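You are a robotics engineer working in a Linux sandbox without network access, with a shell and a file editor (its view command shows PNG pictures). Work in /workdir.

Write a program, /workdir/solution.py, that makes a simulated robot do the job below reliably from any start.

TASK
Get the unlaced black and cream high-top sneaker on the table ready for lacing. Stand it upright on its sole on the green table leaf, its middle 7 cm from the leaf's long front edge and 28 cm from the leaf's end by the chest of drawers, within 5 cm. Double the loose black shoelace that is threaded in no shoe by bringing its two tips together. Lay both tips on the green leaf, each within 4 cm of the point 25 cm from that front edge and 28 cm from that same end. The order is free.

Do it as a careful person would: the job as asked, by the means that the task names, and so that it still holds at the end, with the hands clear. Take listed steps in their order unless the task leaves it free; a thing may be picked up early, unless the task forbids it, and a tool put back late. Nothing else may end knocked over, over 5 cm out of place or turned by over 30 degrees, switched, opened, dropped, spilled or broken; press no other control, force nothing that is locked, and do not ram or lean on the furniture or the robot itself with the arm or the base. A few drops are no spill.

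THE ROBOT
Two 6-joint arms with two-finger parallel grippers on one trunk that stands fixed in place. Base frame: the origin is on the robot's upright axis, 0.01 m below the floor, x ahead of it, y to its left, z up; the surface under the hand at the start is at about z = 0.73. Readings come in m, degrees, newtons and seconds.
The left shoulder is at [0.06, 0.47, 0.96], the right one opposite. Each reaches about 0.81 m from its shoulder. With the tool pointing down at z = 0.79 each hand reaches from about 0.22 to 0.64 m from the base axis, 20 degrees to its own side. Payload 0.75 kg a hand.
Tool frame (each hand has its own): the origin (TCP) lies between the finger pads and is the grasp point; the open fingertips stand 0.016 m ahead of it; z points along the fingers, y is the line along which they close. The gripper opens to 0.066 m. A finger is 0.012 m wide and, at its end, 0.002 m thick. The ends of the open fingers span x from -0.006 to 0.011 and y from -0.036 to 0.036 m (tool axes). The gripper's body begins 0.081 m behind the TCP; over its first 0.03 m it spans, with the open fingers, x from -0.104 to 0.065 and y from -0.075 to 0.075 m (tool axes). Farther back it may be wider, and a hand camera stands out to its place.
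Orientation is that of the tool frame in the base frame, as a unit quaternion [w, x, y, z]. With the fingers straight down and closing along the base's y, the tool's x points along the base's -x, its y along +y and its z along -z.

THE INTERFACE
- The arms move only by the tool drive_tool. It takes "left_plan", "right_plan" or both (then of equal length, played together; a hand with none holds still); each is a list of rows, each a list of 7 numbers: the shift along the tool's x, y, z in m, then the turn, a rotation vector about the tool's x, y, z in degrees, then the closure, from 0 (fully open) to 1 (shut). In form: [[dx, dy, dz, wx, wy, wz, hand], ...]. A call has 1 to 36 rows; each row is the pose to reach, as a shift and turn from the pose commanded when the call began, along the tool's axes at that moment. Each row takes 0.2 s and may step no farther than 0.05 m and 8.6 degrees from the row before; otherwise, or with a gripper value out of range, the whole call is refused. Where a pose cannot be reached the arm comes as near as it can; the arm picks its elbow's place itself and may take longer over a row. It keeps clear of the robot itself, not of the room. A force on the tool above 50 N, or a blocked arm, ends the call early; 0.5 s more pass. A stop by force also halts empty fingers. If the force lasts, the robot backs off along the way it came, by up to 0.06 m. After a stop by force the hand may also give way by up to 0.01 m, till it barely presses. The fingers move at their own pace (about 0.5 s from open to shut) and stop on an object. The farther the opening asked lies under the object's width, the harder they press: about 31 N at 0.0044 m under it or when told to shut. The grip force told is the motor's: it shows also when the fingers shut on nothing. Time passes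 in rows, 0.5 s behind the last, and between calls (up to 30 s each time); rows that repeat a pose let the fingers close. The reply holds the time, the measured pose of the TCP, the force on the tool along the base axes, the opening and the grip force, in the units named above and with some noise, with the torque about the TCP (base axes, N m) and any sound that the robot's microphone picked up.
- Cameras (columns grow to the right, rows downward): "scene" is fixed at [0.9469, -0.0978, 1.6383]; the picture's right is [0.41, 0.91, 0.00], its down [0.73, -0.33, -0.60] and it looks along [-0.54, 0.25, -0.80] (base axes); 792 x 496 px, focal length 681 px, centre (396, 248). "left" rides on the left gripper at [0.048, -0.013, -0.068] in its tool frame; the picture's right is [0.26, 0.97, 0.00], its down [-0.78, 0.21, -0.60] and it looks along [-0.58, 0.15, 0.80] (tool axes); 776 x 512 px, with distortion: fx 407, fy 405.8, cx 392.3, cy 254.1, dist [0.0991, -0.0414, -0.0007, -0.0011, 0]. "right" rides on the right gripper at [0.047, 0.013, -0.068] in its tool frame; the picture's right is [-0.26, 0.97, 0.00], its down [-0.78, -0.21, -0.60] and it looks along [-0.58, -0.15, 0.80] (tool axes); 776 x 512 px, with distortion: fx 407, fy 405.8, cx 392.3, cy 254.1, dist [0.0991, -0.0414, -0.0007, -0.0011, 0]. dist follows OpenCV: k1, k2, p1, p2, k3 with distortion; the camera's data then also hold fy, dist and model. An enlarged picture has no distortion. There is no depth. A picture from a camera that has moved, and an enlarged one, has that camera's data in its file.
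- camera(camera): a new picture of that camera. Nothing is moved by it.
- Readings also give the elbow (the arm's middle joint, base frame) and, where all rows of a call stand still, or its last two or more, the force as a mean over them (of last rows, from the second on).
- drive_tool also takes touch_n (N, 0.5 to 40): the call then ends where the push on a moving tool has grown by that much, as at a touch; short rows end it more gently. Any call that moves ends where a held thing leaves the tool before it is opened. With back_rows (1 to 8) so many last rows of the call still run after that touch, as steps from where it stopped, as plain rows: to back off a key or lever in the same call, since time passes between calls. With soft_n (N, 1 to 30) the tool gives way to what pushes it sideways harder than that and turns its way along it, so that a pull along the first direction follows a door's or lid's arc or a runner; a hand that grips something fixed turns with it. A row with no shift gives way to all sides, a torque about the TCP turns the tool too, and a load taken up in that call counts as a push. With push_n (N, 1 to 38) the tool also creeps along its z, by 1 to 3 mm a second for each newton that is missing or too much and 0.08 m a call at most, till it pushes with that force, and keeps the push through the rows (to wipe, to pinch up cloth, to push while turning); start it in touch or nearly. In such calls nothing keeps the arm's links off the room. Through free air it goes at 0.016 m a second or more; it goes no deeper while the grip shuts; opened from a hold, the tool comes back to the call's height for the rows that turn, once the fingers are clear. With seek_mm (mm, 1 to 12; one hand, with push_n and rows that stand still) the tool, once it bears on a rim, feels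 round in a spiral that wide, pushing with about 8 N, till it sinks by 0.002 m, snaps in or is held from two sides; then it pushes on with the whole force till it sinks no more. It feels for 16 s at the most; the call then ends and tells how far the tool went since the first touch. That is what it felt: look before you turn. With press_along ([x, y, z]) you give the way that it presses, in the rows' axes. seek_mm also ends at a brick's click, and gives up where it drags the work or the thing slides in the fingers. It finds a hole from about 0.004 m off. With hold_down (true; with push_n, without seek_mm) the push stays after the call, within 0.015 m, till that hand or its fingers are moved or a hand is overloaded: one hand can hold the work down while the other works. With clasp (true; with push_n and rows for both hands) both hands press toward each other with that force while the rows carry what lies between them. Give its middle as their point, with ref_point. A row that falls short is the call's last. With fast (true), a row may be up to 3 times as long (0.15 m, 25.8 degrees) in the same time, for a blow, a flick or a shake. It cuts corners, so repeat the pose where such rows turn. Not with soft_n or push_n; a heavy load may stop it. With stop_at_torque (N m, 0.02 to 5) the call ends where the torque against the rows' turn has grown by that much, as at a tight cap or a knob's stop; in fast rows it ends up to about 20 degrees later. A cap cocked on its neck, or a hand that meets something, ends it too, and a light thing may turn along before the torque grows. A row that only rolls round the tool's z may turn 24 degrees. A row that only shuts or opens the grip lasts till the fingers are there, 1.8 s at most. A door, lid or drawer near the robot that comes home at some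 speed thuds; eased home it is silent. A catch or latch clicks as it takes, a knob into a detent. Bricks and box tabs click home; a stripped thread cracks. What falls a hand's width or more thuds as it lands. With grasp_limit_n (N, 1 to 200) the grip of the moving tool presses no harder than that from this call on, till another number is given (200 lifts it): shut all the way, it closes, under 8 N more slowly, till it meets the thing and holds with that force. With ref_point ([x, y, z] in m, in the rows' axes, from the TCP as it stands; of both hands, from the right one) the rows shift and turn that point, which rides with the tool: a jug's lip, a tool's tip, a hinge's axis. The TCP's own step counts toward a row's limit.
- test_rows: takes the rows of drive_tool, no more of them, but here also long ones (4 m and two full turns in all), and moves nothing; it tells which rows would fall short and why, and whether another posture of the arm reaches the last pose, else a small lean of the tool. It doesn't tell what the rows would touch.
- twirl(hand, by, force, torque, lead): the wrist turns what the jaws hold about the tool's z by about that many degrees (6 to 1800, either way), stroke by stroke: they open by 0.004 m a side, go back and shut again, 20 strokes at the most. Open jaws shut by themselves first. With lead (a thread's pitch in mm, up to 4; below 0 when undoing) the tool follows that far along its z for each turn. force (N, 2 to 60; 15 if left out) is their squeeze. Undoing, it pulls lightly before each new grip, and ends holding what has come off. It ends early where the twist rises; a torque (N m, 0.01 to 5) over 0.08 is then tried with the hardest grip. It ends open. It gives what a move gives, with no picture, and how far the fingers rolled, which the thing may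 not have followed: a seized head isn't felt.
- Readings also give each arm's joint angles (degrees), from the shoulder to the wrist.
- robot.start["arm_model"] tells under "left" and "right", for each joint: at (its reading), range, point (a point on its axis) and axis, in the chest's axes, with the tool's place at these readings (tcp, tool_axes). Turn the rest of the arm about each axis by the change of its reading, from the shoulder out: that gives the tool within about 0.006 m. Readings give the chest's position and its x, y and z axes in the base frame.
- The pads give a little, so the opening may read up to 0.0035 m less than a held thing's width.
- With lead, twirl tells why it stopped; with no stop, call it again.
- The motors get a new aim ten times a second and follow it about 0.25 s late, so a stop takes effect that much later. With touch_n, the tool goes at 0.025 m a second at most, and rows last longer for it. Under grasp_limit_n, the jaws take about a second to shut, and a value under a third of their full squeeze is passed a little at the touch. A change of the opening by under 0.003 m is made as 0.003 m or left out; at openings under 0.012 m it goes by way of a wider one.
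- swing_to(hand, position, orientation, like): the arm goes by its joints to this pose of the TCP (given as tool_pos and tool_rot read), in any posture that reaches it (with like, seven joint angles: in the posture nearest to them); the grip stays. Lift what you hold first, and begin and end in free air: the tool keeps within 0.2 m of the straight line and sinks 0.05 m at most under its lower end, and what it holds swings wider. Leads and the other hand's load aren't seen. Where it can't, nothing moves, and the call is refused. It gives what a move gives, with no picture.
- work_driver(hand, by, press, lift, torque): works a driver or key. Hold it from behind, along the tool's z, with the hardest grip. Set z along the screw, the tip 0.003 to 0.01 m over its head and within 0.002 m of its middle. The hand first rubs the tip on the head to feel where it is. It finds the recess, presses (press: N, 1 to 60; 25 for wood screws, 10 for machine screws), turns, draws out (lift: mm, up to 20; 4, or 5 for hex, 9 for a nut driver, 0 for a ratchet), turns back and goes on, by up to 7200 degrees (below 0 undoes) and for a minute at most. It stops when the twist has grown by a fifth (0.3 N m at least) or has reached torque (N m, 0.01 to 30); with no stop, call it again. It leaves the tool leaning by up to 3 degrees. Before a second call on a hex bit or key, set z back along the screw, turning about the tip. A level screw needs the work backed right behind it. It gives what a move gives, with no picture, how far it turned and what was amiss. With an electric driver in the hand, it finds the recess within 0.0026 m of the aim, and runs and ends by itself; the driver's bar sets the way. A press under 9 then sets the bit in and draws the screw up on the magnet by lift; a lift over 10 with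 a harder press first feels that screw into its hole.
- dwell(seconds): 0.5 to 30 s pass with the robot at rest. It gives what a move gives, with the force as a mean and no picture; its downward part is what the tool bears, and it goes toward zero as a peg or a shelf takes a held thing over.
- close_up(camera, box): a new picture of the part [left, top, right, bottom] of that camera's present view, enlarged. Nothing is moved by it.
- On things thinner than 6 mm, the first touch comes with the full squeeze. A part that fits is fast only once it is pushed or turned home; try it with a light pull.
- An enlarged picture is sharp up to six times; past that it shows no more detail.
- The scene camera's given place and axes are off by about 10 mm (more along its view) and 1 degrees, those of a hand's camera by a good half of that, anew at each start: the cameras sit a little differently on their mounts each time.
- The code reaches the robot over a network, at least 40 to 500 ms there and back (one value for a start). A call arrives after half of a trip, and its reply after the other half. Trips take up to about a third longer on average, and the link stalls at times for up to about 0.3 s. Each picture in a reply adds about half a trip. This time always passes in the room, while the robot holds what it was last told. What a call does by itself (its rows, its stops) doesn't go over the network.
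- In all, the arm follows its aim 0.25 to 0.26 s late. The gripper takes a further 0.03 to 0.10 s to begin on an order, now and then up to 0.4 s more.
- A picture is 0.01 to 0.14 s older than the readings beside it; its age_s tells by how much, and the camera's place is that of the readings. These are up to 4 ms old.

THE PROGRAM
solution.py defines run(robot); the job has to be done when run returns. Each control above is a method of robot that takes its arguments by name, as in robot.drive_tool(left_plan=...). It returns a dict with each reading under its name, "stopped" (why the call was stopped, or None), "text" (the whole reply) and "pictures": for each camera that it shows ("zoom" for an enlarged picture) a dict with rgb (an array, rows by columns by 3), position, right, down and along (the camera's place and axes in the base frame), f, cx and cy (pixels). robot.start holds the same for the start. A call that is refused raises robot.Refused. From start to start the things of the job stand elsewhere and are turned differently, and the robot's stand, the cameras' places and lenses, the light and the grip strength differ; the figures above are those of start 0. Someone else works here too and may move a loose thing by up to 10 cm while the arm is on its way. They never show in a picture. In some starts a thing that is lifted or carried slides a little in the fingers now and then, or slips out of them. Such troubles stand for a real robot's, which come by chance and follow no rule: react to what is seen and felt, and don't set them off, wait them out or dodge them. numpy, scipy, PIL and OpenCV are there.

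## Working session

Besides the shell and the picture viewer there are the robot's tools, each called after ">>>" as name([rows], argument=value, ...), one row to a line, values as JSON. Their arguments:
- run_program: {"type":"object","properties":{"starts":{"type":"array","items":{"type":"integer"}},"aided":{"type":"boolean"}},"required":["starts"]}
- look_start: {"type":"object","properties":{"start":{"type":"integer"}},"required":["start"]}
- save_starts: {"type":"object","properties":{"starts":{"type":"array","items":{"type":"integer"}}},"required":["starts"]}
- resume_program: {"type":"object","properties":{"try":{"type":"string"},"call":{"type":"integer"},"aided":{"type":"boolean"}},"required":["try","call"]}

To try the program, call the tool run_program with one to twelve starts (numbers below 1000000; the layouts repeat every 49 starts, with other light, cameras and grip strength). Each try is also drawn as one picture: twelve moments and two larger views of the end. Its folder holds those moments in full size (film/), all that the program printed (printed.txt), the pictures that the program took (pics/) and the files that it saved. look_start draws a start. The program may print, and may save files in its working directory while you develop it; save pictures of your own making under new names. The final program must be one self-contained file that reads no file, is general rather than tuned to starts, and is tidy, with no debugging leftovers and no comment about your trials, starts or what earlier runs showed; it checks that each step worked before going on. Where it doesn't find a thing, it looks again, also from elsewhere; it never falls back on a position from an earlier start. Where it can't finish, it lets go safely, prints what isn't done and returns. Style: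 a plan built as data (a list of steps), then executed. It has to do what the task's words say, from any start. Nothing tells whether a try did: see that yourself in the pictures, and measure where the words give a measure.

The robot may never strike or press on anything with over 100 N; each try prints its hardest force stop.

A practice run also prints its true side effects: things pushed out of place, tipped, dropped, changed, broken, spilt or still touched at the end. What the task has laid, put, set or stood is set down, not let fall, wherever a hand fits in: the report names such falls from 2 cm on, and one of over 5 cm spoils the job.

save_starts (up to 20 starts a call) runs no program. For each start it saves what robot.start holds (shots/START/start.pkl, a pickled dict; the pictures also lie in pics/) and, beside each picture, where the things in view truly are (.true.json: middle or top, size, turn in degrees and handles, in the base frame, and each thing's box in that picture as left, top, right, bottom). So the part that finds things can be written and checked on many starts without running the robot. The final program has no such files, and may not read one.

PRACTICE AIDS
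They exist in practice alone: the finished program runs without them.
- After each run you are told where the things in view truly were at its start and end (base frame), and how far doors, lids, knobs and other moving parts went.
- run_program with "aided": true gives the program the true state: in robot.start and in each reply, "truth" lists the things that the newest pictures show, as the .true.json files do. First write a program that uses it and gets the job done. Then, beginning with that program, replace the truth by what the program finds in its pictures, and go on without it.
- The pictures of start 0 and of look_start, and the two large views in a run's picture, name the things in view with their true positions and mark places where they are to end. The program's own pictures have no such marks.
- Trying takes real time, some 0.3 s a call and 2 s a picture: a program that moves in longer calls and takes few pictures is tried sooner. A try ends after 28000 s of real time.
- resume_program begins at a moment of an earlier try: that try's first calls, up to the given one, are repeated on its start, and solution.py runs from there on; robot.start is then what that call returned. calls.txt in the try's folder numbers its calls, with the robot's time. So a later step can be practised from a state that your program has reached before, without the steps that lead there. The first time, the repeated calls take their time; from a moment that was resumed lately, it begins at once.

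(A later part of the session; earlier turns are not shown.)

```bash
cd /workdir; cat src/p4_plan.py src/p5_arm.py; cat dev/wrap.py
```

```text
# ---------------------------------------------------------------- planning

# The robot's own platform (base frame), and the room left to the things behind and beside the leaf.
PLATFORM = ((-0.4, -0.65, 0.76), (0.175, 0.65, 0.835))
LOW_THINGS = [((0.5, -0.1, 0), (1, 1.3, 0.04)), ((0.34, 0.57, 0), (1, 1.3, 0.07))]
TALL_THINGS = [((0.62, -0.1, 0), (1, 1.3, 0.25)), ((0.25, 0.86, 0), (1, 1.3, 0.17)), ((0.35, -1, 0), (1, -0.15, 0.3))]
BODY = np.vstack([vec(*grid([-0.04, 0, 0.04], np.linspace(-0.075, 0.075, 5), [-0.081, -0.125])),
                  vec(*grid([-0.104, -0.07, 0.065], [-0.04, 0, 0.04], [-0.081, -0.125])),
                  vec(*grid([0.065], [-0.03, 0.03], [-0.06])), vec(*grid([-0.04, 0.04], [-0.04, 0.04], [-0.17, -0.22]))])
SOLE = np.vstack([vec(SHOE_X, side * SHOE_WIDTH, 0) for side in (-1, 1)])
PAD = np.array([0.003, 0, FINGERTIP])
CAMERA_PLACE, CAMERA_AXIS = np.array([0.047, 0, -0.068]), np.array([-0.59, 0, 0.8])
SHOE_OPENING, TIP_OPENING = 0.05, 0.03
SHOE_LIFT, TIP_LIFT = 0.026, 0.018
TOE_DROOP = rad(12)  # in a pinch of the collar's side
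SHOE_WEIGHT = 5  # N
SHOULDER_STRENGTH = 10.7  # N m
SHARES = np.linspace(0, 1, 13)
Carry = namedtuple("Carry", "cost hand path swing", defaults=[0])


def distance_to(boxes, points):
    """From the nearest of the points to the nearest of the boxes; below zero inside one."""
    gaps = [np.maximum(np.array(low) - points, points - np.array(high)) for low, high in boxes]
    return np.min([norm(np.maximum(gap, 0), axis=-1) + np.minimum(gap.max(-1), 0) for gap in gaps], (0, -1))


def finger_points(opening, count=3):
    back, x, side = grid(np.linspace(0, 0.06, count), [-1, 1], [-1, 1])
    return vec(PAD[0] + x * (0.005 + 0.26 * back), side * (opening / 2 + 0.003 + 0.35 * back), FINGERTIP - back)


def clearance(tools, leaf, shoe, opening):
    """The least room between the hand and its surroundings. The fingers may touch the table and graze the sneaker."""
    body, fingers = apply(tools, BODY), apply(tools, finger_points(opening))
    whole = np.concatenate([body, fingers], -2)
    rooms = [body[..., 2].min(-1), distance_to(LOW_THINGS, body), distance_to(TALL_THINGS, whole),
             distance_to([PLATFORM], apply(leaf, whole))]
    if shoe is not None:
        to_body, to_fingers = [distance_to(SHOE_BOXES, apply(inv(shoe), part)) for part in (body, fingers)]
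        rooms += [0.002 + 0.65 * to_body, 0.008 + to_fingers]
    return np.min(rooms, 0)


def crowding(room):
    return np.where(room < 0.004, np.inf, (np.clip(0.03 - room, 0, 1) / 0.015) ** 2)


def effort(hand, leaf, paths):
    """The worst strain along paths (their first axis) of tool poses; infinite where the wrist would have to spin round."""
    angles = joints(hand, leaf @ paths)
    spins = (abs(np.diff(angles, axis=0)) > 1.5).any((0, -1))
    return np.where(spins, np.inf, 4 * strain(angles).max(0))


def overload(hand, leaf, tools, shoes, strength):
    """The cost of asking a shoulder to raise more than its strength: the arm itself and the sneaker in its hand."""
    load = sum(weight * norm((place_of(leaf @ poses) - SHOULDER[hand])[..., :2], axis=-1)
               for weight, poses in ((11.5, backed(tools, HAND)), (3.5, tools), (SHOE_WEIGHT, shoes)))
    return (np.maximum(load - strength, 0) / 0.25) ** 2


def within_reach(hand, reading):
    """The pose, drawn toward the shoulder if the arm would have to stretch out for it."""
    wrist = to_wrist(hand, reading)
    return shifted(reading, -unit(wrist) * max(norm(wrist) - 0.585, 0))


def rim_room(points):
    """From the nearest of the points (sneaker's frame) to the collar's wall."""
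    plain = (points[..., :2] - COLLAR[:2, 3]) / RIM
    beside = (norm(plain, axis=-1) - 1) / norm(unit(plain) / RIM, axis=-1)
    return np.hypot(beside, np.maximum(points[..., 2] - 0.136, 0)).min(-1) - 0.008


def collar_grips():
    """Tool poses that pinch the wall of the collar, in the sneaker's frame, and how awkward each is.
    They go less deep at the heel, where the inner finger would get wedged."""
    around, tilt, lean, flip, shy = grid(rad(np.arange(-105, 106, 15)), rad(np.arange(-54, 55, 6)), rad([-16, -8, 0, 8, 16]),
                                         [0, np.pi], [0, 1])
    depth = (0.015 + 0.011 * np.sin(around) ** 2) * (1 - 0.35 * shy)
    rim = apply(COLLAR, vec(-RIM[0] * np.cos(around), RIM[1] * np.sin(around), 0.139 + 0.009 * np.sin(around) ** 2))
    outward = np.arctan2(np.sin(around) / RIM[1], -np.cos(around) / RIM[0])
    rotation = about_z(outward) @ about_y(-rad(5) - lean) @ turn(vec(tilt, 0, 0)) @ pointing(flip - np.pi / 2)
    grips = shifted(frame(rotation, rim), depth[:, None] * rotation[..., 2] - PAD[0] * rotation[..., 0])
    tight = np.clip(0.008 - rim_room(apply(grips, finger_points(SHOE_OPENING, 13))), 0, 1)
    return grips, ((tilt / rad(20)) ** 2 + (lean / rad(7)) ** 2 + 0.5 * (around / rad(90)) ** 2 + 2 * np.sin(2 * around) ** 2
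                   + 3 * shy + (tight / 0.004) ** 2 + crowding(distance_to(SHOE_BOXES, apply(grips, BODY))))


def shoe_places(leaf, lace):
    """Places for the sneaker along the front edge, one for either way round, clear of the platform and the lace."""
    for heading in (-np.pi / 2, np.pi / 2):
        dx, dy, skew = grid(np.arange(-0.012, 0.037, 0.004), np.arange(-0.02, 0.021, 0.01), rad([-8, -4, 0, 4, 8]))
        poses = planar(SHOE_GOAL[0] + dx, SHOE_GOAL[1] + dy, heading + skew)
        room = apply(leaf @ poses, SOLE)[..., 0].min(-1) - PLATFORM[1][0]
        trodden = sample(lace, cells(apply(poses, FINE_SKIN.points[::3] * [1.03, 1.15, 0]))).mean(-1)
        cost = ((dx - 0.003) ** 2 + dy ** 2) / 0.02 ** 2 + (skew / rad(10)) ** 2 + (np.clip(0.018 - room, 0, 1) / 0.006) ** 2
        cost += 30 * np.sqrt(trodden)
        yield poses[cost.argmin()], cost.min()


def straight_ways(leaf, shoe, lace):
    """Ways for the sneaker to its goal, or else to a place part way, and their costs."""
    halfway = [(planar(0.22, 0.28, yaw_of(shoe) + by), 40) for by in rad([-60, 0, 60]) if shoe[0, 3] > 0.26 or by]
    for (goal, cost), way_round, pivot, (begin, end) in product(
            [*shoe_places(leaf, lace), *halfway], (-1, 0, 1), (-0.1, 0, 0.08), ((0, 1), (0.2, 0.8), (0.4, 0.9), (0, 0.6))):
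        by = wrap(yaw_of(goal) - yaw_of(shoe)) + 2 * np.pi * way_round
        if abs(by) < rad(215):
            centres = place_of(blend(shoe @ planar(pivot, 0, 0), goal @ planar(pivot, 0, 0), SHARES))
            yaws = yaw_of(shoe) + by * np.interp(SHARES, [begin, end], [0, 1])
            path = planar(centres[:, 0], centres[:, 1], yaws) @ planar(-pivot, 0, 0)
            yield path, cost + (by / rad(110)) ** 2 + 0.2 * (1 - end + begin), 0


def swings(leaf, shoe, hand, other, strength):
    """Ways round one shoulder, which it need not raise for, that bring a far sneaker nearer to the other; their costs and angles."""
    for by in rad(np.arange(8, 41, 4)) * np.sign(SHOULDER[other][1]):
        path = swung(shoe, apply(inv(leaf), SHOULDER[hand]), by * SHARES)
        cost = overload(other, leaf, path[-1] @ COLLAR, path[-1], strength) + (max(0.13 - path[-1, 0, 3], 0) / 0.01) ** 2
        yield path, 5 + cost + (by / rad(25)) ** 2, by


def squeeze(leaf, path):
    """The cost of the sneaker's coming near the things behind the leaf or the platform on its way."""
    soles = apply(path, SOLE) + [0, 0, 0.02]
    behind, before = distance_to(LOW_THINGS, soles), apply(leaf, soles)[..., 0].min(-1) - PLATFORM[1][0]
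    lack = max(min(behind[0], 0.02) - behind.min(), min(before[[0, -1]].min(), 0.03) - before.min(), -before[-1], 0)
    return (lack / 0.005) ** 2 if lack < 0.015 else np.inf


def plan_shoe(leaf, shoe, lace, strength, tried):
    """The best pinch of the collar together with the tool's way from there to where the sneaker is set down.
    Pinches like those already tried are avoided."""
    grips, awkward = collar_grips()
    toe_up = frame(about_y(-TOE_DROOP * abs(grips[:, 1, 1])) @ grips[:, :3, :3], place_of(grips))
    straight, options = list(straight_ways(leaf, shoe, lace)), []
    for hand, other in (HANDS, HANDS[::-1]):
        pinches = shoe @ grips
        askance = np.arccos(-pinches[:, 2, :3] @ CAMERA_AXIS)
        approach = awkward + (askance / rad(52)) ** 4 + effort(hand, leaf, np.array([pinches, backed(pinches, 0.055)]))
        approach += 3 * sum(alike(pinches, pinch) for pinch in tried)
        chosen = [i for i in np.argsort(approach)[:200] if np.isfinite(approach[i])]
        for path, cost, swing in straight + list(swings(leaf, shoe, hand, other, strength)) if chosen else []:
            cost += squeeze(leaf, path)
            if np.isfinite(cost):
                tools = np.array([pinches[chosen], *path[:, None] @ (grips if swing else toe_up)[chosen], path[-1] @ grips[chosen]])
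                costs = cost + approach[chosen]
                if not swing:
                    costs += effort(hand, leaf, np.concatenate([raised(tools, SHOE_LIFT), tools[-1:]]))
                    costs += overload(hand, leaf, tools, tools @ inv(grips[chosen]), strength).max(0)
                options += [Carry(costs[i], hand, tools[:, i], swing) for i in np.argsort(costs)[:4]]
    options = [option._replace(cost=option.cost + crowding(clearance(option.path, leaf, None, SHOE_OPENING).min()))
               for option in sorted(options, key=lambda option: option.cost)[:100]]
    return cheapest(options, "the sneaker is out of reach")


def plan_righting(leaf, shoe):
    """The way of shut fingers that sink before the collar of the toppled sneaker, hook under its upper rim,
    and roll it over the edge of its sole until it is past its balance."""
    side, shares = np.sign(shoe[2, 1]), np.r_[0, SHARES]
    edge = planar(0, -side * 0.046, 0)
    shoes = shoe @ edge @ frame(turn(vec(-side * rad(62) * shares, 0, 0)), [0, 0, 0]) @ inv(edge)
    rims = place_of(shoes @ COLLAR @ planar(0, side * 0.027, 0, 0.15))
    rims[0] += 0.015 * shoe[:3, 2]
    yaw, tilt, aside, upturn = grid(rad(np.arange(0, 360, 30)), rad([10, 20, 30, 40, 50]), rad([-20, 0, 20]), rad([-30, 0, 20, 40]))
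    towards, tilts = bearing(-shoe[:3, 2]) + aside, tilt - np.outer(shares, upturn)
    rotations = pointing(towards + yaw, tilts, towards)
    flanks = pointing(0, tilts + np.pi / 2, towards)[..., 2]
    paths = frame(rotations, rims[:, None] + 0.018 * rotations[..., 2] - 0.011 * flanks)
    costs = ((tilt - rad(50)) / rad(15)) ** 2 + (aside / rad(15)) ** 2 + (tilts[-1] / rad(25)) ** 2
    costs += crowding(clearance(paths, leaf, None, 0).min(0))
    options = []
    for hand in HANDS:
        total = costs + effort(hand, leaf, np.concatenate([backed(paths[:1], 0.06), paths]))
        options.append(Carry(total.min(), hand, paths[:, total.argmin()]))
    return cheapest(options, "the toppled sneaker is out of reach")


def cheapest(options, complaint):
    options = [option for option in options if np.isfinite(option.cost)]
    if not options:
        raise OutOfReach(complaint)
    return min(options, key=lambda option: option.cost)


def on_pad(rotation, point):
    """The tool with the middle of its fingertips on a point of the table."""
    return frame(rotation, point - rotation @ PAD + vec(0, 0, 0.005 * abs(rotation[..., 2, 0])))


def lookout(tool, way):
    """The tool drawn back so that its camera has a good view of where the fingertips were."""
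    return tool @ planar(0.35 * way, 0, 0, -way)


def plan_look(leaf, shoe, hand, tool, way):
    """A pose drawn back from the tool's by about a way, clear of everything, with a steep view of where the fingertips were."""
    righted, roll, back = grid([0, 0.3, 0.6, 0.9], rad(np.arange(-150, 151, 15)), way + np.array([0, 0.03, 0.06, 0.1]))
    turned = frame(turn(np.outer(righted, np.cross(tool[:3, 2], [0, 0, -1]))) @ tool[:3, :3] @ about_z(roll), place_of(tool))
    poses = lookout(turned, back)
    askance = np.arccos(unit(apply(poses, [CAMERA_PLACE])[:, 0] - place_of(tool))[:, 2])
    costs = (angle_between(tool, poses) / rad(45)) ** 2 + (askance / rad(36)) ** 4 + ((back - way) / 0.04) ** 2
    costs += np.minimum(effort(hand, leaf, poses[None]), 20) + crowding(clearance(poses, leaf, shoe, OPEN) - 0.01)
    return poses[costs.argmin()] if np.isfinite(costs.min()) else raised(tool, way)


def alike(tools, other):
    return (apart(tools, other) < 0.025) & (angle_between(other, tools) < rad(30))


def plan_tip(leaf, shoe, tip, goal, earlier=None):
    """The best pinch of an aglet together with the tool's way to its goal, or to where the other hand can take over.
    A pinch like that of the earlier plan is preferred."""
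    options = []
    for hand, flip in product(HANDS, (0, np.pi)):
        def cost_of(tools, opening):
            return (effort(hand, leaf, np.array([tools, raised(tools, 0.03)]))
                    + crowding(clearance(tools, leaf, shoe, opening)))

        swivel, tilt, lean = grid(rad(np.arange(-45, 46, 15)), rad(np.arange(-40, 41, 8)), rad([-14, -7, 0, 7, 14]))
        picks = on_pad(about_z(yaw_of(tip) + swivel) @ turn(vec(lean, 0, 0)) @ about_y(tilt) @ pointing(flip),
                       apply(tip, [-0.002, 0, 0]))
        first = cost_of(picks, TIP_OPENING) + (swivel / rad(20)) ** 2 + (tilt / rad(22)) ** 2 + (lean / rad(7)) ** 2
        if earlier:
            first += 5 * ~(alike(picks, earlier.path[0]) & (hand == earlier.hand))
        if not np.isfinite(first.min()):
            continue
        outward = place_of(goal) - apply(inv(leaf), SHOULDER[hand])
        skew, tilt, aside, short = grid(rad(np.arange(-90, 91, 15)), rad(np.arange(0, 43, 6)), rad([-25, 0, 25]),
                                        [0, 0.08] if apart(tip, goal) > 0.12 else [0])
        points = apply(goal, [-0.002, 0, 0]) - vec(0, short * np.sign(outward[1]), 0)
        lays = on_pad(pointing(yaw_of(goal) + skew + flip, tilt, bearing(outward) + aside), points)
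        last = cost_of(lays, 0.012) + (tilt / rad(30)) ** 2 + (skew / rad(20)) ** 2 + 7 * (short > 0)
        i, j, bow = grid(np.argsort(first)[:4], np.argsort(last)[:30], [0, 0.03, 0.07])
        paths = shifted(blend(picks[i], lays[j], SHARES), vec(np.outer(np.sin(np.pi * SHARES), bow), 0, 0))
        carried = raised(paths, TIP_LIFT)
        costs = first[i] + last[j] + 15 * bow + effort(hand, leaf, carried) + crowding(clearance(carried, leaf, shoe, 0).min(0))
        options.append(Carry(costs.min(), hand, paths[:, costs.argmin()]))
    return cheapest(options, "the lace is out of reach")


def plan_stripping(leaf, shoe, spot):
    """A pinch of the lace beside the sneaker, with the tool's way past the toe and back until it is well over the table."""
    way = 0.28 - apply(inv(shoe), place_of(spot))[0]
    out = plan_tip(leaf, shoe, spot, shifted(spot, way * shoe[:3, 0]))
    inward = unit(np.r_[(SHOE_GOAL + TIP_GOAL) / 2, 0] - place_of(spot))
    back = np.concatenate([out.path[-3::-2], shifted(out.path[0], np.outer([0.02, 0.04, 0.06, 0.08], inward))])
    costs = effort(out.hand, leaf, back[None]) + crowding(clearance(back, leaf, shoe, 0.012))
    costs += 0.5 * np.arange(len(back)) + (np.maximum(0.18 - back[:, 1, 3], 0) / 0.025) ** 2
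    return out._replace(path=np.concatenate([out.path, back[:costs.argmin() + 1]]))


# ---------------------------------------------------------------- moving

Pace = namedtuple("Pace", "shift turn joint")
BRISK, GENTLE, SLOW = Pace(0.035, rad(7), rad(7)), Pace(0.014, rad(5), rad(2.5)), Pace(0.007, rad(3), rad(1.5))
SHOULDER_SPRING = 155  # N m a radian


class Arm:
    """One arm. Every move is reckoned from the pose that was last read, which takes out the sag as it goes."""

    def __init__(self, robot, hand):
        self.robot, self.hand = robot, hand
        self.closure, self.grip_height, self.grip_width, self.lead = 0.0, None, None, np.zeros(6)
        self.note(robot.start)
        self.first_picture = robot.start["pictures"][hand]
        self.mount = self.given_mount = inv(self.reading) @ camera_pose(self.first_picture)

    def note(self, reply):
        w, x, y, z = reply[self.hand + "_tool_rot"]
        self.reading = frame(Rotation.from_quat([x, y, z, w]).as_matrix(), reply[self.hand + "_tool_pos"])
        self.opening, self.force = reply[self.hand + "_opening"], np.array(reply[self.hand + "_force"])

    def azimuth(self):
        return bearing(to_wrist(self.hand, self.reading))

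    def push(self):
        """The force against the fingertips."""
        return -self.force @ self.reading[:3, 2]

    def send(self, rows):
        try:
            reply = self.robot.drive_tool(**{self.hand + "_plan": [[*map(float, row), self.closure] for row in rows]})
        except self.robot.Refused as refusal:
            raise Setback(f"a move of the {self.hand} hand was refused: {refusal}") from refusal
        self.note(reply)
        if reply["stopped"]:
            self.lead = np.zeros(6)
            raise Setback(f"the {self.hand} hand was stopped: {reply['stopped']}")

    def paced(self, targets, pace):
        """Poses through the targets, no farther apart than the pace allows."""
        poses = [targets[0]]
        for first, last in zip(targets, targets[1:]):
            swing = abs(joints(self.hand, last) - joints(self.hand, first))[:3].max()
            steps = max(apart(first, last) / pace.shift, angle_between(first, last) / pace.turn, swing / pace.joint)
            poses += list(blend(first, last, np.linspace(0, 1, int(steps) + 2)[1:]))
        return np.array(poses)

    def command(self, aims, pace):
        """Move the command through the poses, of which the first is where it stands."""
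        poses = self.paced(aims, pace)
        for first in range(0, len(poses) - 1, 20):
            steps = inv(poses[first]) @ poses[first + 1:first + 21]
            self.send(np.c_[place_of(steps), np.degrees(rotvec_of(steps))])

    def drive(self, readings, pace=BRISK, rest=0):
        """Pass through the poses (base frame, as they are to read), and rest for some rows at the last.
        A joint that turns round first gets its play taken up."""
        wanted = joints(self.hand, self.paced([self.reading, *readings], pace))
        aims = [wanted[0] + self.lead]
        for before, after in zip(wanted, wanted[1:]):
            lead = np.clip(self.lead + 4 * (after - before), -play(after), play(after))
            aims += [before + lead] * int(abs(lead - self.lead).max() > rad(0.6)) + [after + lead]
            self.lead = lead
        self.command(tool_at(self.hand, np.array(aims + aims[-1:] * rest)), Pace(0.045, rad(8), rad(9)))

    def flex(self, height, weight):
        """Bring the hand to a height by the elbow alone. The shoulder stays where it is and is set to bear the weight."""
        for _ in range(3):
            angles, wrist = joints(self.hand, self.reading), to_wrist(self.hand, self.reading)
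            unborne = np.cross(wrist, self.force + [0, 0, weight]) @ about_z(angles[0])[:, 1]
            eased = angles + self.lead + [0, unborne / SHOULDER_SPRING, 0, 0, 0, 0]
            bend = (self.reading[2, 3] - height) / (FOREARM * np.sin(angles[1] + angles[2]))
            first, level, last = tool_at(self.hand, np.array([angles + self.lead, eased, eased + [0, 0, bend, 0, 0, 0]]))
            self.lead = eased - angles
            self.command([first, shifted(level, to_wrist(self.hand, last) - to_wrist(self.hand, level))], SLOW._replace(joint=rad(1)))
            self.lead = np.clip(self.lead, -play(angles), play(angles))
            if abs(self.reading[2, 3] - height) < 0.004:
                break

    def grip(self, opening):
        self.closure, self.grip_height = float(np.clip(1 - opening / OPEN, 0, 1)), self.reading[2, 3]
        self.send(np.zeros((3, 6)))
        self.grip_width = self.opening

    def picture(self):
        """A picture, with the tool's reading at that moment."""
        picture = self.robot.camera(camera=self.hand)["pictures"][self.hand]
        return picture, camera_pose(picture) @ inv(self.given_mount)


def perch(hand, position, yaw, tilt, towards):
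    """A pose in the base frame as given for the right hand, mirrored for the left."""
    side = 1 if hand == "right" else -1
    return frame(pointing(side * rad(yaw), rad(tilt), side * rad(towards)), np.array(position) * [1, side, 1])


import sys,pickle,time,functools,traceback
sys.path.insert(0,'/workdir/dev')
import numpy as np, cv2
import sol
from sol import *
np.set_printoptions(precision=3,suppress=True,linewidth=220)
def pack(r):
    r=dict(r); r.pop('text',None)
    if r.get('pictures'): r['pictures']={k:{**p,'rgb':cv2.imencode('.png',p['rgb'])[1]} for k,p in r['pictures'].items()}
    return r
def unpack(r):
    r=dict(r)
    if r.get('pictures'): r['pictures']={k:{**p,'rgb':cv2.imdecode(p['rgb'],1)} for k,p in r['pictures'].items()}
    return r
class Log:
    def __init__(s,robot,out=None):
        s.r=robot; s.start=robot.start; s.Refused=robot.Refused; s.log=[('start',{},pack(robot.start))]; s.things={}; s.tips=[]; s.last={}; s.out=out or open('diag.txt','w'); s.see(robot.start); s.npic=0; s.views=[]; s.job=None; s.close=0; s.keep=False
    def see(s,r):
        s.last.update(r)
        if r.get('pictures'):
            s.fresh=r.get('truth') or []
            for t in s.fresh: s.things[t['name']]=t
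    def __getattr__(s,name):
        def call(**kw):
            r=getattr(s.r,name)(**kw); s.log.append((name,kw,pack(r))); s.see(r); s.npic+=name=='camera'; return r
        return call
    def say(s,*a): print(f"[{len(s.log)-1} {s.last['time_s']:.0f}s p{s.npic}]",*a,file=s.out,flush=True)
    def leaf(s):
        L=s.things['table front leaf']; a=np.radians(L['yaw']); u=-np.array([np.cos(a),np.sin(a)])
        if u[1]<0: u=-u
        v=np.array([u[1],-u[0]]); o=np.array(L['top'][:2])-u*L['size'][0]/2-v*L['size'][1]/2
        return planar(o[0],o[1],np.arctan2(v[1],v[0]),L['top'][2])
    def true(s,name):
        if 'table front leaf' not in s.things: return []
        return [(inv(s.leaf())@planar(*t['centre'][:2],rad(t['yaw']),t['centre'][2]),t['tilt']) for t in s.fresh if t['name']==name]
def P(T): return 'None' if T is None else f"({T[0,3]*1000:.0f},{T[1,3]*1000:.0f},{T[2,3]*1000:.0f}|{np.degrees(yaw_of(T)):.0f})"
def after(owner,name,f):
    g=getattr(owner,name); g=getattr(g,'orig',g)
    def w(*a,**k):
        try: r=g(*a,**k)
        except Setback as e: R.say(name,'SETBACK',str(e)[:70]); raise
        f(r,*a,**k); return r
    w.orig=g; setattr(owner,name,w)
def tilt(T): return round(np.degrees(np.arccos(min(1,-T[2,2]))))
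def hook(log):
    global R; R=log
    tr=lambda n:' '.join(P(T)+f't{t}' for T,t in R.true(n))
    def looked(v,job,arm): R.job=job; v.rgb=R.last['pictures'][arm.hand]['rgb']; v.n=R.npic; v.hand=arm.hand; v.true_shoe=R.true('high-top sneaker'); v.true_tips=R.true('lace tip'); v.shoe=job.shoe; R.views.append(v) if R.keep else None
    after(Job,'look',looked)
    def stock(r,job,views):
        R.job=job
        R.say('stock shoe',P(job.shoe),'true',tr('high-top sneaker'),'leads',' '.join(P(t.pose)+f'{t.score:.1f}' for t in job.leads),'true',tr('lace tip'))
    after(Job,'take_stock',stock)
    after(sol,'find_shoe',lambda r,*a,**k:R.say('  find_shoe',P(r[0]),f'fit {r[1]:.2f} seen {r[2]:.4f}','true',tr('high-top sneaker')))
    after(sol,'clear_tips',lambda r,*a,**k:R.say('  tips',' '.join(P(t.pose)+f'{t.score:.2f}/{len(t.course)}' for t in r[:5]),'true',tr('lace tip')) if getattr(R,'close',0) else None)
    g=getattr(Job.close_tips,'orig',Job.close_tips)
    def ct(*a,**k):
        R.close=1; r=g(*a,**k); R.close=0; return r
    ct.orig=g; Job.close_tips=ct
    for n in ('plan_shoe','plan_tip'): after(sol,n,lambda r,*a,n=n,**k:R.say(n,r.hand,f'{r.cost:.1f}',P(r.path[0]),tilt(r.path[0]),'->',P(r.path[-1]),tilt(r.path[-1])))
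    after(sol,'goal_for',lambda r,*a:setattr(R,'goal',r.pose))
    after(Job,'sort_tips',lambda r,job,*a,**k:R.say('sorted goal',P(getattr(R,'goal',None)),'laid',*[P(t.pose) for t in job.laid],'leads',*[P(t.pose) for t in job.leads]))
    F=lambda arm:np.array(R.last[arm.hand+'_force']).round()
    after(Job,'touch_down',lambda r,job,arm,tool,*a,**k:R.say('touch',P(job.tool(arm)),'aim',P(tool),F(arm)))
    after(Job,'carry',lambda r,job,arm,*a,**k:R.say('carried',P(job.tool(arm)),arm.opening))
    after(Arm,'grip',lambda r,arm,o,*a,**k:R.say('grip',arm.hand,o,'->',arm.opening,P(R.job.tool(arm)) if R.job else '',F(arm)) if o==0 else None)
    def peek(tag,arm):
        if arm.opening>0.006 and R.things: R.r.camera and R.see(R.r.camera(camera='scene')); R.say('   peek',tag,tr('high-top sneaker'),f'o{arm.opening*1000:.1f}')
    def gripped(r,arm,o,*a,**k):
        if o==0: R.say('grip',arm.hand,arm.opening,P(R.job.tool(arm)),F(arm)); peek('pinch',arm)
    after(Arm,'grip',gripped)
    after(Job,'carry',lambda r,job,arm,*a,**k:(R.say('carried',P(job.tool(arm)),arm.opening),peek('carried',arm)))
    after(Arm,'flex',lambda r,arm,h,w:(R.say('flex',f'{1000*(arm.reading[2,3]-h):.0f}',F(arm),np.degrees(joints(arm.hand,arm.reading)[2]).round()),peek('flex',arm)))
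    def driven(r,arm,readings,pace=None,rest=0):
        print(f"{len(R.log)-1} {arm.hand[0]} err",((place_of(arm.reading)-place_of(readings[-1]))*1000).round(),'F',round(norm(F(arm))),'z',round(1000*R.job.tool(arm)[2,3]) if R.job else '','elb',round(np.degrees(joints(arm.hand,arm.reading)[2])),f'o{arm.opening*1000:.1f}',sys._getframe(2).f_code.co_name,file=R.moves,flush=True)
    R.moves=open('moves.txt','w'); after(Arm,'drive',driven)
    sol.print=lambda *a:(R.say('PRINT',str(a[0])[:110]),print(str(a[0])[:60]))
def run(robot,main=None):
    log=Log(robot); hook(log); t=time.time()
    try:
        (main or sol.run)(log)
        if log.things:
            log.camera(camera='scene'); log.say('END shoe',*[P(T)+f't{t}' for T,t in log.true('high-top sneaker')],'tips',*[P(T) for T,t in log.true('lace tip')],f'real {time.time()-t:.0f} cpu {time.process_time():.0f}')
    finally: pickle.dump(log.log,open('log.pkl','wb'))
class Replay:
    class Refused(Exception): pass
    class End(Exception): pass
    def __init__(s,run):
        s.log=pickle.load(open(f'/workdir/runs/{run}/log.pkl','rb')); s.start=unpack(s.log[0][2]); s.i=0
    def __getattr__(s,name):
        def call(**kw):
            s.i+=1
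            if s.i>=len(s.log) or s.log[s.i][0]!=name: raise Replay.End(f'{s.i} {name}')
            return unpack(s.log[s.i][2])
        return call
```

```bash
cd /workdir; grep -n "sorted\|PRINT\|stock" runs/042_start112740/diag.txt | cut -c1-170 | head -30; echo; grep -n "sorted\|PRINT\|stock" runs/042_start107828/diag.txt | cut -c1-170 | head -30; wc -l runs/042_start112740/calls.txt runs/042_start107828/calls.txt
```

```text
2:[14 32s p4] stock shoe (391,198,0|91) true (388,197,75|91)t0 leads (212,123,0|131)1.5 (231,381,0|30)1.0 true (230,381,1|28)t4 (212,122,1|133)t4
11:[65 146s p9] stock shoe (391,198,0|91) true (388,197,75|91)t0 leads (171,318,0|-23)1.6 (231,381,0|32)1.2 true (230,381,1|28)t4 (173,317,1|-23)t3
22:[111 246s p15] stock shoe (150,395,0|107) true (149,394,77|107)t1 leads (232,381,0|31)0.5 true (230,381,1|28)t4
32:[160 333s p21] stock shoe (86,272,0|79) true (88,273,77|81)t2 leads (230,381,0|26)1.2 true (230,381,1|28)t4
41:[200 413s p23] sorted goal (250,289,0|158) laid (247,297,0|130) leads
43:[210 436s p27] stock shoe (86,272,0|79) true (88,273,77|81)t2 leads (247,298,0|132)1.1 true (246,298,1|131)t4
45:[219 460s p31] stock shoe (87,272,0|79) true (88,273,77|81)t2 leads (247,297,0|130)1.5 true (246,298,1|131)t4
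47:[247 547s p39] stock shoe (87,271,0|80) true (88,273,77|81)t2 leads (247,290,0|129)2.7 true (246,298,1|131)t4
48:[247 547s p39] PRINT lay the other tip beside it: no further lace tip is to be seen within reach
50:[257 579s p43] stock shoe (87,272,0|80) true (88,273,77|81)t2 leads (246,298,0|130)1.6 true (246,298,1|131)t4
52:[280 650s p51] stock shoe (86,272,0|79) true (88,273,77|81)t2 leads (247,295,0|131)3.4 true (246,298,1|131)t4
53:[280 650s p51] PRINT lay the other tip beside it: no further lace tip is to be seen within reach
55:[292 692s p55] stock shoe (86,272,0|79) true (88,273,77|81)t2 leads (246,298,0|128)1.4 (293,364,0|94)0.2 true (246,298,1|131)t4
60:[326 803s p65] stock shoe (87,272,0|79) true (88,273,77|81)t2 leads (246,293,0|130)2.7 true (246,298,1|131)t4
61:[326 803s p65] PRINT lay the other tip beside it: no further lace tip is to be seen within reach
63:[336 836s p69] stock shoe (86,272,0|79) true (88,273,77|81)t2 leads (246,298,0|128)1.5 true (246,298,1|131)t4
65:[359 908s p77] stock shoe (86,272,0|79) true (88,273,77|81)t2 leads (246,296,0|131)3.4 true (246,298,1|131)t4
66:[359 908s p77] PRINT lay the other tip beside it: no further lace tip is to be seen within reach
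68:[371 950s p81] stock shoe (87,272,0|80) true (88,273,77|81)t2 leads (246,298,0|126)1.0 true (246,298,1|131)t4
70:[399 1038s p89] stock shoe (87,272,0|79) true (88,273,77|81)t2 leads (247,292,0|129)2.9 true (246,298,1|131)t4
71:[399 1038s p89] PRINT lay the other tip beside it: no further lace tip is to be seen within reach
73:[409 1071s p93] stock shoe (87,272,0|79) true (88,273,77|81)t2 leads (246,298,0|131)1.1 true (246,298,1|131)t4
75:[432 1142s p101] stock shoe (86,272,0|79) true (88,273,77|81)t2 leads (246,297,0|130)3.9 true (246,298,1|131)t4
76:[432 1142s p101] PRINT lay the other tip beside it: no further lace tip is to be seen within reach
78:[444 1183s p105] stock shoe (87,272,0|79) true (88,273,77|81)t2 leads (247,298,0|130)1.7 true (246,298,1|131)t4
80:[472 1270s p113] stock shoe (86,271,0|79) true (88,273,77|81)t2 leads (247,291,0|131)3.1 true (246,298,1|131)t4
81:[472 1270s p113] PRINT lay the other tip beside it: no further lace tip is to be seen within reach
82:[474 1287s p113] PRINT Not done: lay the other tip beside it

2:[14 30s p4] stock shoe (383,212,0|103) true (384,214,76|103)t0 leads (301,62,0|4)1.6 (250,476,0|-54)1.1 true (251,475,2|-50)t4 (306,64,2|5)t3
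8:[28 62s p5] PRINT draw the lace off the sneaker: the left hand was stopped: stopped in row 1 (left hand): the force on the tool 
18:[83 156s p10] stock shoe (384,212,0|103) true (384,214,76|103)t0 leads (250,474,0|-53)0.9 (122,276,0|159)0.4 true (251,475,2|-51)t4 (102,265,2|-127)t3
29:[127 233s p16] stock shoe (237,375,0|106) true (236,374,78|107)t1 leads (114,281,0|161)0.3 true (95,267,2|-114)t3
39:[177 317s p22] stock shoe (98,275,0|86) true (101,274,79|86)t1 leads (251,474,0|-50)1.1 true (253,474,2|-51)t4
48:[215 379s p24] sorted goal (250,289,0|-61) laid (255,290,0|-46) leads
50:[225 401s p28] stock shoe (98,276,0|86) true (101,274,79|86)t1 leads (255,289,0|-45)1.0 true (258,290,2|-46)t4
52:[234 422s p32] stock shoe (98,276,0|86) true (101,274,79|86)t1 leads (255,289,0|-46)1.2 true (258,290,2|-46)t4
54:[262 504s p40] stock shoe (98,275,0|86) true (101,274,79|86)t1 leads (255,288,0|-47)3.9 (293,361,0|95)0.4 (250,219,0|-159)0.2 true (258,290,2|-46)t4
65:[280 568s p46] PRINT lay the other tip beside it: no further lace tip is to be seen within reach
67:[290 590s p50] stock shoe (98,275,0|86) true (101,274,79|86)t1 leads (255,290,0|-46)1.6 true (258,290,2|-46)t4
69:[313 656s p58] stock shoe (97,274,0|86) true (101,274,79|86)t1 leads (255,289,0|-46)3.4 (249,218,0|-160)0.8 true (258,290,2|-46)t4
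73:[318 680s p60] PRINT lay the other tip beside it: no further lace tip is to be seen within reach
75:[328 702s p64] stock shoe (98,275,0|86) true (101,274,79|86)t1 leads (255,290,0|-46)1.3 (224,232,0|-28)0.2 true (258,290,2|-46)t4
80:[362 803s p74] stock shoe (97,275,0|85) true (101,274,79|86)t1 leads (254,290,0|-46)3.6 (293,358,0|95)0.4 true (258,290,2|-46)t4
88:[374 849s p78] PRINT lay the other tip beside it: no further lace tip is to be seen within reach
90:[384 871s p82] stock shoe (97,276,0|85) true (101,274,79|86)t1 leads (256,289,0|-45)1.4 (247,219,0|-166)0.2 true (258,290,2|-46)t4
95:[414 961s p92] stock shoe (97,274,0|85) true (101,274,79|86)t1 leads (255,289,0|-48)3.3 (249,218,0|-159)0.8 true (258,290,2|-46)t4
99:[422 1000s p94] PRINT lay the other tip beside it: no further lace tip is to be seen within reach
101:[432 1022s p98] stock shoe (98,276,0|86) true (101,274,79|86)t1 leads (255,290,0|-44)1.0 true (258,290,2|-46)t4
103:[460 1104s p106] stock shoe (97,275,0|86) true (101,274,79|86)t1 leads (254,290,0|-45)3.7 (293,363,0|95)0.4 true (258,290,2|-46)t4
111:[474 1159s p110] PRINT lay the other tip beside it: no further lace tip is to be seen within reach
113:[484 1181s p114] stock shoe (97,275,0|85) true (101,274,79|86)t1 leads (255,290,0|-46)0.9 (250,220,0|-151)0.3 true (258,290,2|-46)t4
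118:[514 1270s p124] stock shoe (97,274,0|85) true (101,274,79|86)t1 leads (254,290,0|-46)3.4 (248,217,0|-160)0.8 true (258,290,2|-46)t4
122:[522 1306s p126] PRINT lay the other tip beside it: no further lace tip is to be seen within reach
124:[532 1329s p130] stock shoe (97,275,0|85) true (101,274,79|86)t1 leads (255,290,0|-46)1.5 (224,231,0|-26)0.5 true (258,290,2|-46)t4
132:[570 1444s p141] stock shoe (97,274,0|85) true (101,274,79|86)t1 leads (254,290,0|-44)3.3 (293,360,0|95)0.2 true (258,290,2|-46)t4
140:[582 1489s p145] PRINT lay the other tip beside it: no further lace tip is to be seen within reach
141:[584 1499s p145] PRINT Not done: lay the other tip beside it
  480 runs/042_start112740/calls.txt
  590 runs/042_start107828/calls.txt
 1070 total
```

>>> resume_program(try="042_start112740", call=215, aided=true)

```text
start 112740: the program ran to its end; ended at 1089 s after 316 calls; force stops 0; side effects: none; picture: runs/043_start112740/film.png
truly, at the start (base frame, m): high-top sneaker middle [0.589, -0.099, 0.795], turned 88.0 degrees; table front leaf top [0.372, 0.313, 0.72], turned -93.0 degrees; lace tip middle [0.441, 0.093, 0.721], turned 25.0 degrees; lace tip middle [0.409, -0.165, 0.721], turned 130.0 degrees; left-foot high-top tongue middle [0.59, -0.095, 0.808], turned to -0.6 degrees (shut -14.0, open 5.0); shoelace middle [0.645, 0.063, 0.728]; tin lid middle [0.753, -0.087, 0.725], turned -93.0 degrees; tin lid middle [0.77, -0.225, 0.734], turned -113.0 degrees
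truly, at the end (base frame, m): high-top sneaker middle [0.273, 0.004, 0.795], turned 92.0 degrees; table front leaf top [0.372, 0.313, 0.72], turned -93.0 degrees; lace tip middle [0.466, 0.004, 0.721], turned 123.0 degrees; lace tip middle [0.461, -0.013, 0.721], turned -25.0 degrees
truly, parts that move: left-foot high-top tongue turns from -14 (shut) to 5 (open) degrees: -0.6 at the start, -2.4 to -0.3 on the way, -2.4 at the end
stand the sneaker at its place: it slid in the fingers
lay the other tip beside it: the aglet is not between the fi
Done.
```

>>> resume_program(try="042_start107828", call=230, aided=true)

```text
start 107828: the program ran to its end; ended at 882 s after 231 calls; force stops 1, the hardest at 50 N; side effects: none; picture: runs/044_start107828/film.png
truly, at the start (base frame, m): high-top sneaker middle [0.561, -0.023, 0.796], turned 108.0 degrees; table front leaf top [0.294, 0.339, 0.72], turned -85.0 degrees; lace tip middle [0.405, 0.226, 0.722], turned -45.0 degrees; lace tip middle [0.496, -0.179, 0.722], turned 10.0 degrees; left-foot high-top tongue middle [0.559, -0.019, 0.809], turned to -0.6 degrees (shut -14.0, open 5.0); brass wire brush middle [0.571, 0.385, 0.734], turned 16.0 degrees; shoelace middle [0.63, 0.147, 0.729]; brass wire brush middle [0.577, 0.367, 0.725], turned 13.0 degrees; steel wire brush middle [0.572, 0.401, 0.725], turned 15.0 degrees; scrubbing brush middle [0.567, 0.427, 0.738], turned 14.0 degrees; toothbrush middle [0.54, 0.472, 0.759], turned 15.0 degrees; plastic tub middle [0.561, 0.512, 0.743], turned -81.0 degrees; shoe wax tin middle [0.725, 0.081, 0.729], turned -75.0 degrees
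truly, at the end (base frame, m): high-top sneaker middle [0.267, 0.025, 0.796], turned 88.0 degrees; table front leaf top [0.294, 0.339, 0.72], turned -85.0 degrees; lace tip middle [0.428, 0.042, 0.722], turned -41.0 degrees; lace tip middle [0.422, 0.024, 0.722], turned 158.0 degrees
truly, parts that move: left-foot high-top tongue turns from -14 (shut) to 5 (open) degrees: -0.6 at the start, -2.3 to 0.1 on the way, -2.3 at the end
Done.
```

```bash
cd /workdir; ls runs | tail -4; cut -c1-190 runs/043_start112740/diag.txt | grep -v find_shoe; echo; cut -c1-190 runs/044_start107828/diag.txt | grep -v find_shoe
```

```text
042_start122528
042_start127440
043_start112740
044_start107828
[11 458s p4] stock shoe (86,273,0|79) true (88,273,77|81)t2 leads (247,298,0|129)1.5 true (246,298,1|131)t4
[20 481s p8] stock shoe (86,273,0|79) true (88,273,77|81)t2 leads (247,298,0|131)1.6 true (246,298,1|131)t4
[20 481s p8] plan_tip right 3.5 (250,287,15|117) 25 -> (253,281,15|141) 18
[22 491s p9]   tips (245,300,0|130)0.58/21 true (246,298,1|131)t4 (147,319,1|-20)t2
[22 491s p9] plan_tip right 3.5 (249,290,15|118) 25 -> (253,281,15|147) 18
[31 507s p9] touch (250,292,17|117) aim (249,290,15|118) [0. 1. 8.]
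[32 509s p9] grip right 0.0016 (245,291,16|117) [-14. -12.  12.]
[46 526s p9] carried (253,281,34|147) 0.0016
[51 532s p9] touch (255,283,17|147) aim (253,281,15|147) [-12. -16.   8.]
[56 542s p10]   tips (259,294,0|126)0.82/21 true (259,293,1|127)t2 (147,319,1|-20)t2
[56 542s p10] sorted goal (250,289,0|146) laid (259,294,0|126) leads
[65 562s p14] stock shoe (87,272,0|79) true (88,273,77|81)t2 leads (261,292,0|125)1.7 true (259,293,1|127)t2
[74 585s p18] stock shoe (86,273,0|79) true (88,273,77|81)t2 leads (261,292,0|127)2.0 true (259,293,1|127)t2
[102 672s p26] stock shoe (87,272,0|80) true (88,273,77|81)t2 leads (261,284,0|125)3.0 true (259,293,1|127)t2
[102 672s p26] plan_tip right 4.6 (183,250,15|164) 33 -> (281,110,16|160) 0
[107 697s p27]   tips  true (259,293,1|127)t2 (147,319,1|-20)t2
[107 697s p27] plan_tip right 5.0 (186,258,15|171) 25 -> (281,110,16|168) 0
[116 712s p27] touch (186,258,17|170) aim (186,258,15|171) [13.  9. 14.]
[117 714s p27] grip right 0.0013 (185,252,15|170) [-15. -22.  18.]
[131 736s p27] carried (280,110,34|168) 0.0006
[136 742s p27] touch (283,111,17|167) aim (281,110,16|168) [-2. -4. 12.]
[149 770s p31] stock shoe (166,174,0|20) true (166,175,77|20)t2 leads (261,293,0|128)1.5 true (259,293,1|126)t2
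[149 770s p31] plan_shoe right 0.6 (49,128,124|110) 8 -> (76,155,124|179) 8
[161 799s p33] grip right 0.0201 (47,130,123|106) [ 0. -2.  6.]
[161 799s p33]    peek pinch (163,169,77|19)t1 o20.1
[169 810s p33] carry SETBACK it slid in the fingers
[169 810s p33] PRINT stand the sneaker at its place: it slid in the fingers
[172 814s p33] touch (55,134,147|130) aim (54,132,124|131) [ 1. -1. 23.]
[186 842s p37] stock shoe (111,241,0|63) true (112,242,75|63)t0 leads (261,292,0|125)2.0 (235,147,0|-50)0.9 true (259,293,1|126)t2 (236,145,1|-54)t4
[186 842s p37] plan_shoe right 0.3 (57,128,124|153) 8 -> (76,155,124|179) 8
[199 873s p39] grip right 0.0204 (54,129,123|148) [ 5.  5. 10.]
[199 873s p39]    peek pinch (109,236,75|63)t0 o20.4
[215 893s p39] carried (77,155,150|180) 0.0201
[215 893s p39]    peek carried (68,275,103|95)t1 o20.1
[220 899s p39] touch (76,156,124|179) aim (76,155,123|179) [5. 5. 9.]
[235 930s p43] stock shoe (65,283,0|94) true (67,284,75|95)t0 leads (261,293,0|127)2.0 (235,147,0|-50)0.9 true (259,293,1|126)t2 (236,145,1|-54)t4
[235 930s p43] plan_tip right 0.2 (236,146,16|130) 0 -> (250,276,16|147) 12
[239 946s p44]   tips (235,147,0|-51)0.77/26 true (259,293,1|126)t2 (236,145,1|-54)t4
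[239 946s p44] plan_tip right 0.2 (235,146,16|129) 0 -> (250,276,16|154) 12
[248 962s p44] touch (238,147,17|129) aim (235,146,16|129) [-10. -12.  12.]
[249 964s p44] grip right 0.0 (238,149,17|129) [ 2.  0. 10.]
[249 964s p44] PRINT lay the other tip beside it: the aglet is not between the fingers
[261 990s p48] stock shoe (65,284,0|95) true (67,284,75|95)t0 leads (261,292,0|126)1.7 (243,156,0|-42)1.1 true (259,293,1|126)t2 (243,156,1|-44)t4
[261 990s p48] plan_tip right 0.2 (235,146,16|129) 0 -> (250,276,16|154) 12
[265 1006s p49]   tips (242,157,0|-42)0.86/25 true (259,293,1|126)t2 (243,156,1|-44)t4
[265 1006s p49] plan_tip right 0.2 (243,156,16|138) 0 -> (254,272,16|161) 12
[274 1022s p49] touch (245,158,15|138) aim (243,156,16|138) [-11.  -9.   6.]
[275 1024s p49] grip right 0.0019 (244,156,15|138) [1. 1. 9.]
[289 1042s p49] carried (254,273,33|162) 0.0019
[294 1048s p49] touch (255,274,15|161) aim (254,272,16|161) [15. 15.  7.]
[299 1057s p50]   tips (260,292,0|127)0.88/13 (255,277,0|-25)0.79/50 true (260,294,1|126)t2 (256,277,1|-22)t4
[299 1057s p50] sorted goal (254,276,0|-19) laid (255,277,0|-25) (260,292,0|127) leads (261,292,0|126)
[308 1078s p54] stock shoe (65,283,0|95) true (67,284,75|95)t0 leads (261,293,0|126)2.8 true (260,294,1|126)t2 (256,277,1|-22)t4
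[309 1088s p54] PRINT Done.
[310 1088s p55] END shoe (67,284,75|95)t0 tips (260,294,1|126) (256,277,1|-22) real 1109 cpu 74

[11 420s p4] stock shoe (97,274,0|86) true (101,274,79|86)t1 leads (255,289,0|-42)1.5 true (258,290,2|-46)t4
[20 441s p8] stock shoe (97,275,0|86) true (101,274,79|86)t1 leads (256,289,0|-46)1.2 true (258,290,2|-46)t4
[20 441s p8] plan_tip left 1.8 (256,288,16|138) 0 -> (251,288,16|133) 0
[25 462s p9]   tips (255,284,0|-46)0.78/19 true (258,290,2|-46)t4
[25 462s p9] plan_tip left 2.0 (256,283,16|134) 0 -> (251,289,16|142) 0
[35 486s p13] stock shoe (97,275,0|86) true (101,274,79|86)t1 leads (256,289,0|-46)1.5 true (258,290,2|-46)t4
[44 506s p17] stock shoe (98,275,0|86) true (101,274,79|86)t1 leads (256,289,0|-46)1.5 true (258,290,2|-46)t4
[72 587s p25] stock shoe (98,275,0|86) true (101,274,79|86)t1 leads (255,289,0|-46)3.7 (293,358,0|95)0.2 true (258,290,2|-46)t4
[72 587s p25] plan_tip left 0.1 (293,353,16|95) 0 -> (263,267,16|-166) 6
[77 615s p26]   tips (255,285,0|-37)0.29/5 true (258,290,2|-46)t4
[79 618s p27]   tips (255,286,0|-46)0.64/5 (248,217,0|-160)0.52/50 true (258,290,2|-46)t4
[79 618s p27] plan_tip right 6.7 (253,218,16|-160) 0 -> (249,266,16|151) 12
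[79 618s p27] plan_tip right 1.7 (253,218,16|-160) 0 -> (249,266,16|151) 12
[84 640s p28]   tips  true (258,290,2|-46)t4
[86 643s p29]   tips  true (258,290,2|-46)t4
[86 643s p29] plan_tip right 6.6 (185,240,15|145) 32 -> (281,110,16|160) 0
[88 650s p30]   tips  true (258,290,2|-46)t4
[88 650s p30] plan_tip right 7.9 (185,242,15|152) 32 -> (281,110,16|152) 0
[98 664s p30] touch (186,243,18|152) aim (185,242,15|152) [18. 16.  6.]
[99 666s p30] grip right 0.0004 (185,239,17|152) [12.  6. 11.]
[112 682s p30] carried (281,110,34|152) 0.0
[117 688s p30] touch (284,109,20|152) aim (281,110,16|152) [ 3.  0. 10.]
[130 712s p34] stock shoe (230,181,0|27) true (231,183,79|27)t1 leads (247,314,0|-115)1.5 true (258,290,2|-46)t4
[130 712s p34] plan_shoe right 0.9 (119,123,124|116) 8 -> (84,155,124|179) 8
[142 739s p36] grip right 0.0202 (120,116,124|120) [-0. -1.  9.]
[142 739s p36]    peek pinch (231,171,80|24)t2 o20.2
[158 758s p36] carried (85,155,149|180) 0.0198
[158 758s p36]    peek carried (95,277,105|84)t2 o19.8
[163 764s p36] touch (85,155,124|180) aim (84,155,124|179) [ 6.  5. 10.]
[178 792s p40] stock shoe (92,289,0|82) true (96,287,76|83)t0 leads (214,168,0|176)1.9 (257,289,0|-47)1.2 true (258,290,2|-46)t4 (217,169,2|178)t4
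[178 792s p40] plan_tip right 0.5 (222,168,16|176) 8 -> (249,266,16|149) 12
[182 809s p41]   tips (216,169,0|178)0.78/32 true (258,290,2|-46)t4 (217,169,2|178)t4
[182 809s p41] plan_tip right 0.3 (224,169,16|178) 8 -> (253,262,16|152) 12
[190 822s p41] touch (225,170,18|177) aim (224,169,16|178) [-10.  -9.   8.]
[191 823s p41] grip right 0.0014 (226,168,18|177) [-8. -9. 10.]
[204 839s p41] carried (253,261,32|152) 0.0014
[209 844s p41] touch (256,265,17|152) aim (253,262,16|152) [-4. -5.  8.]
[214 852s p42]   tips (248,272,0|154)0.85/34 (255,290,0|-47)0.81/32 true (258,290,2|-46)t4 (250,273,2|153)t4
[214 852s p42] sorted goal (250,268,0|152) laid (248,272,0|154) (255,290,0|-47) leads (257,289,0|-47)
[224 872s p46] stock shoe (93,288,0|83) true (96,287,76|83)t0 leads (256,290,0|-45)2.7 (263,250,0|83)0.3 true (258,290,2|-46)t4 (250,273,2|153)t4
[225 882s p46] PRINT Done.
[226 882s p47] END shoe (96,287,76|83)t0 tips (258,290,2|-46) (250,273,2|153) real 761 cpu 68
```

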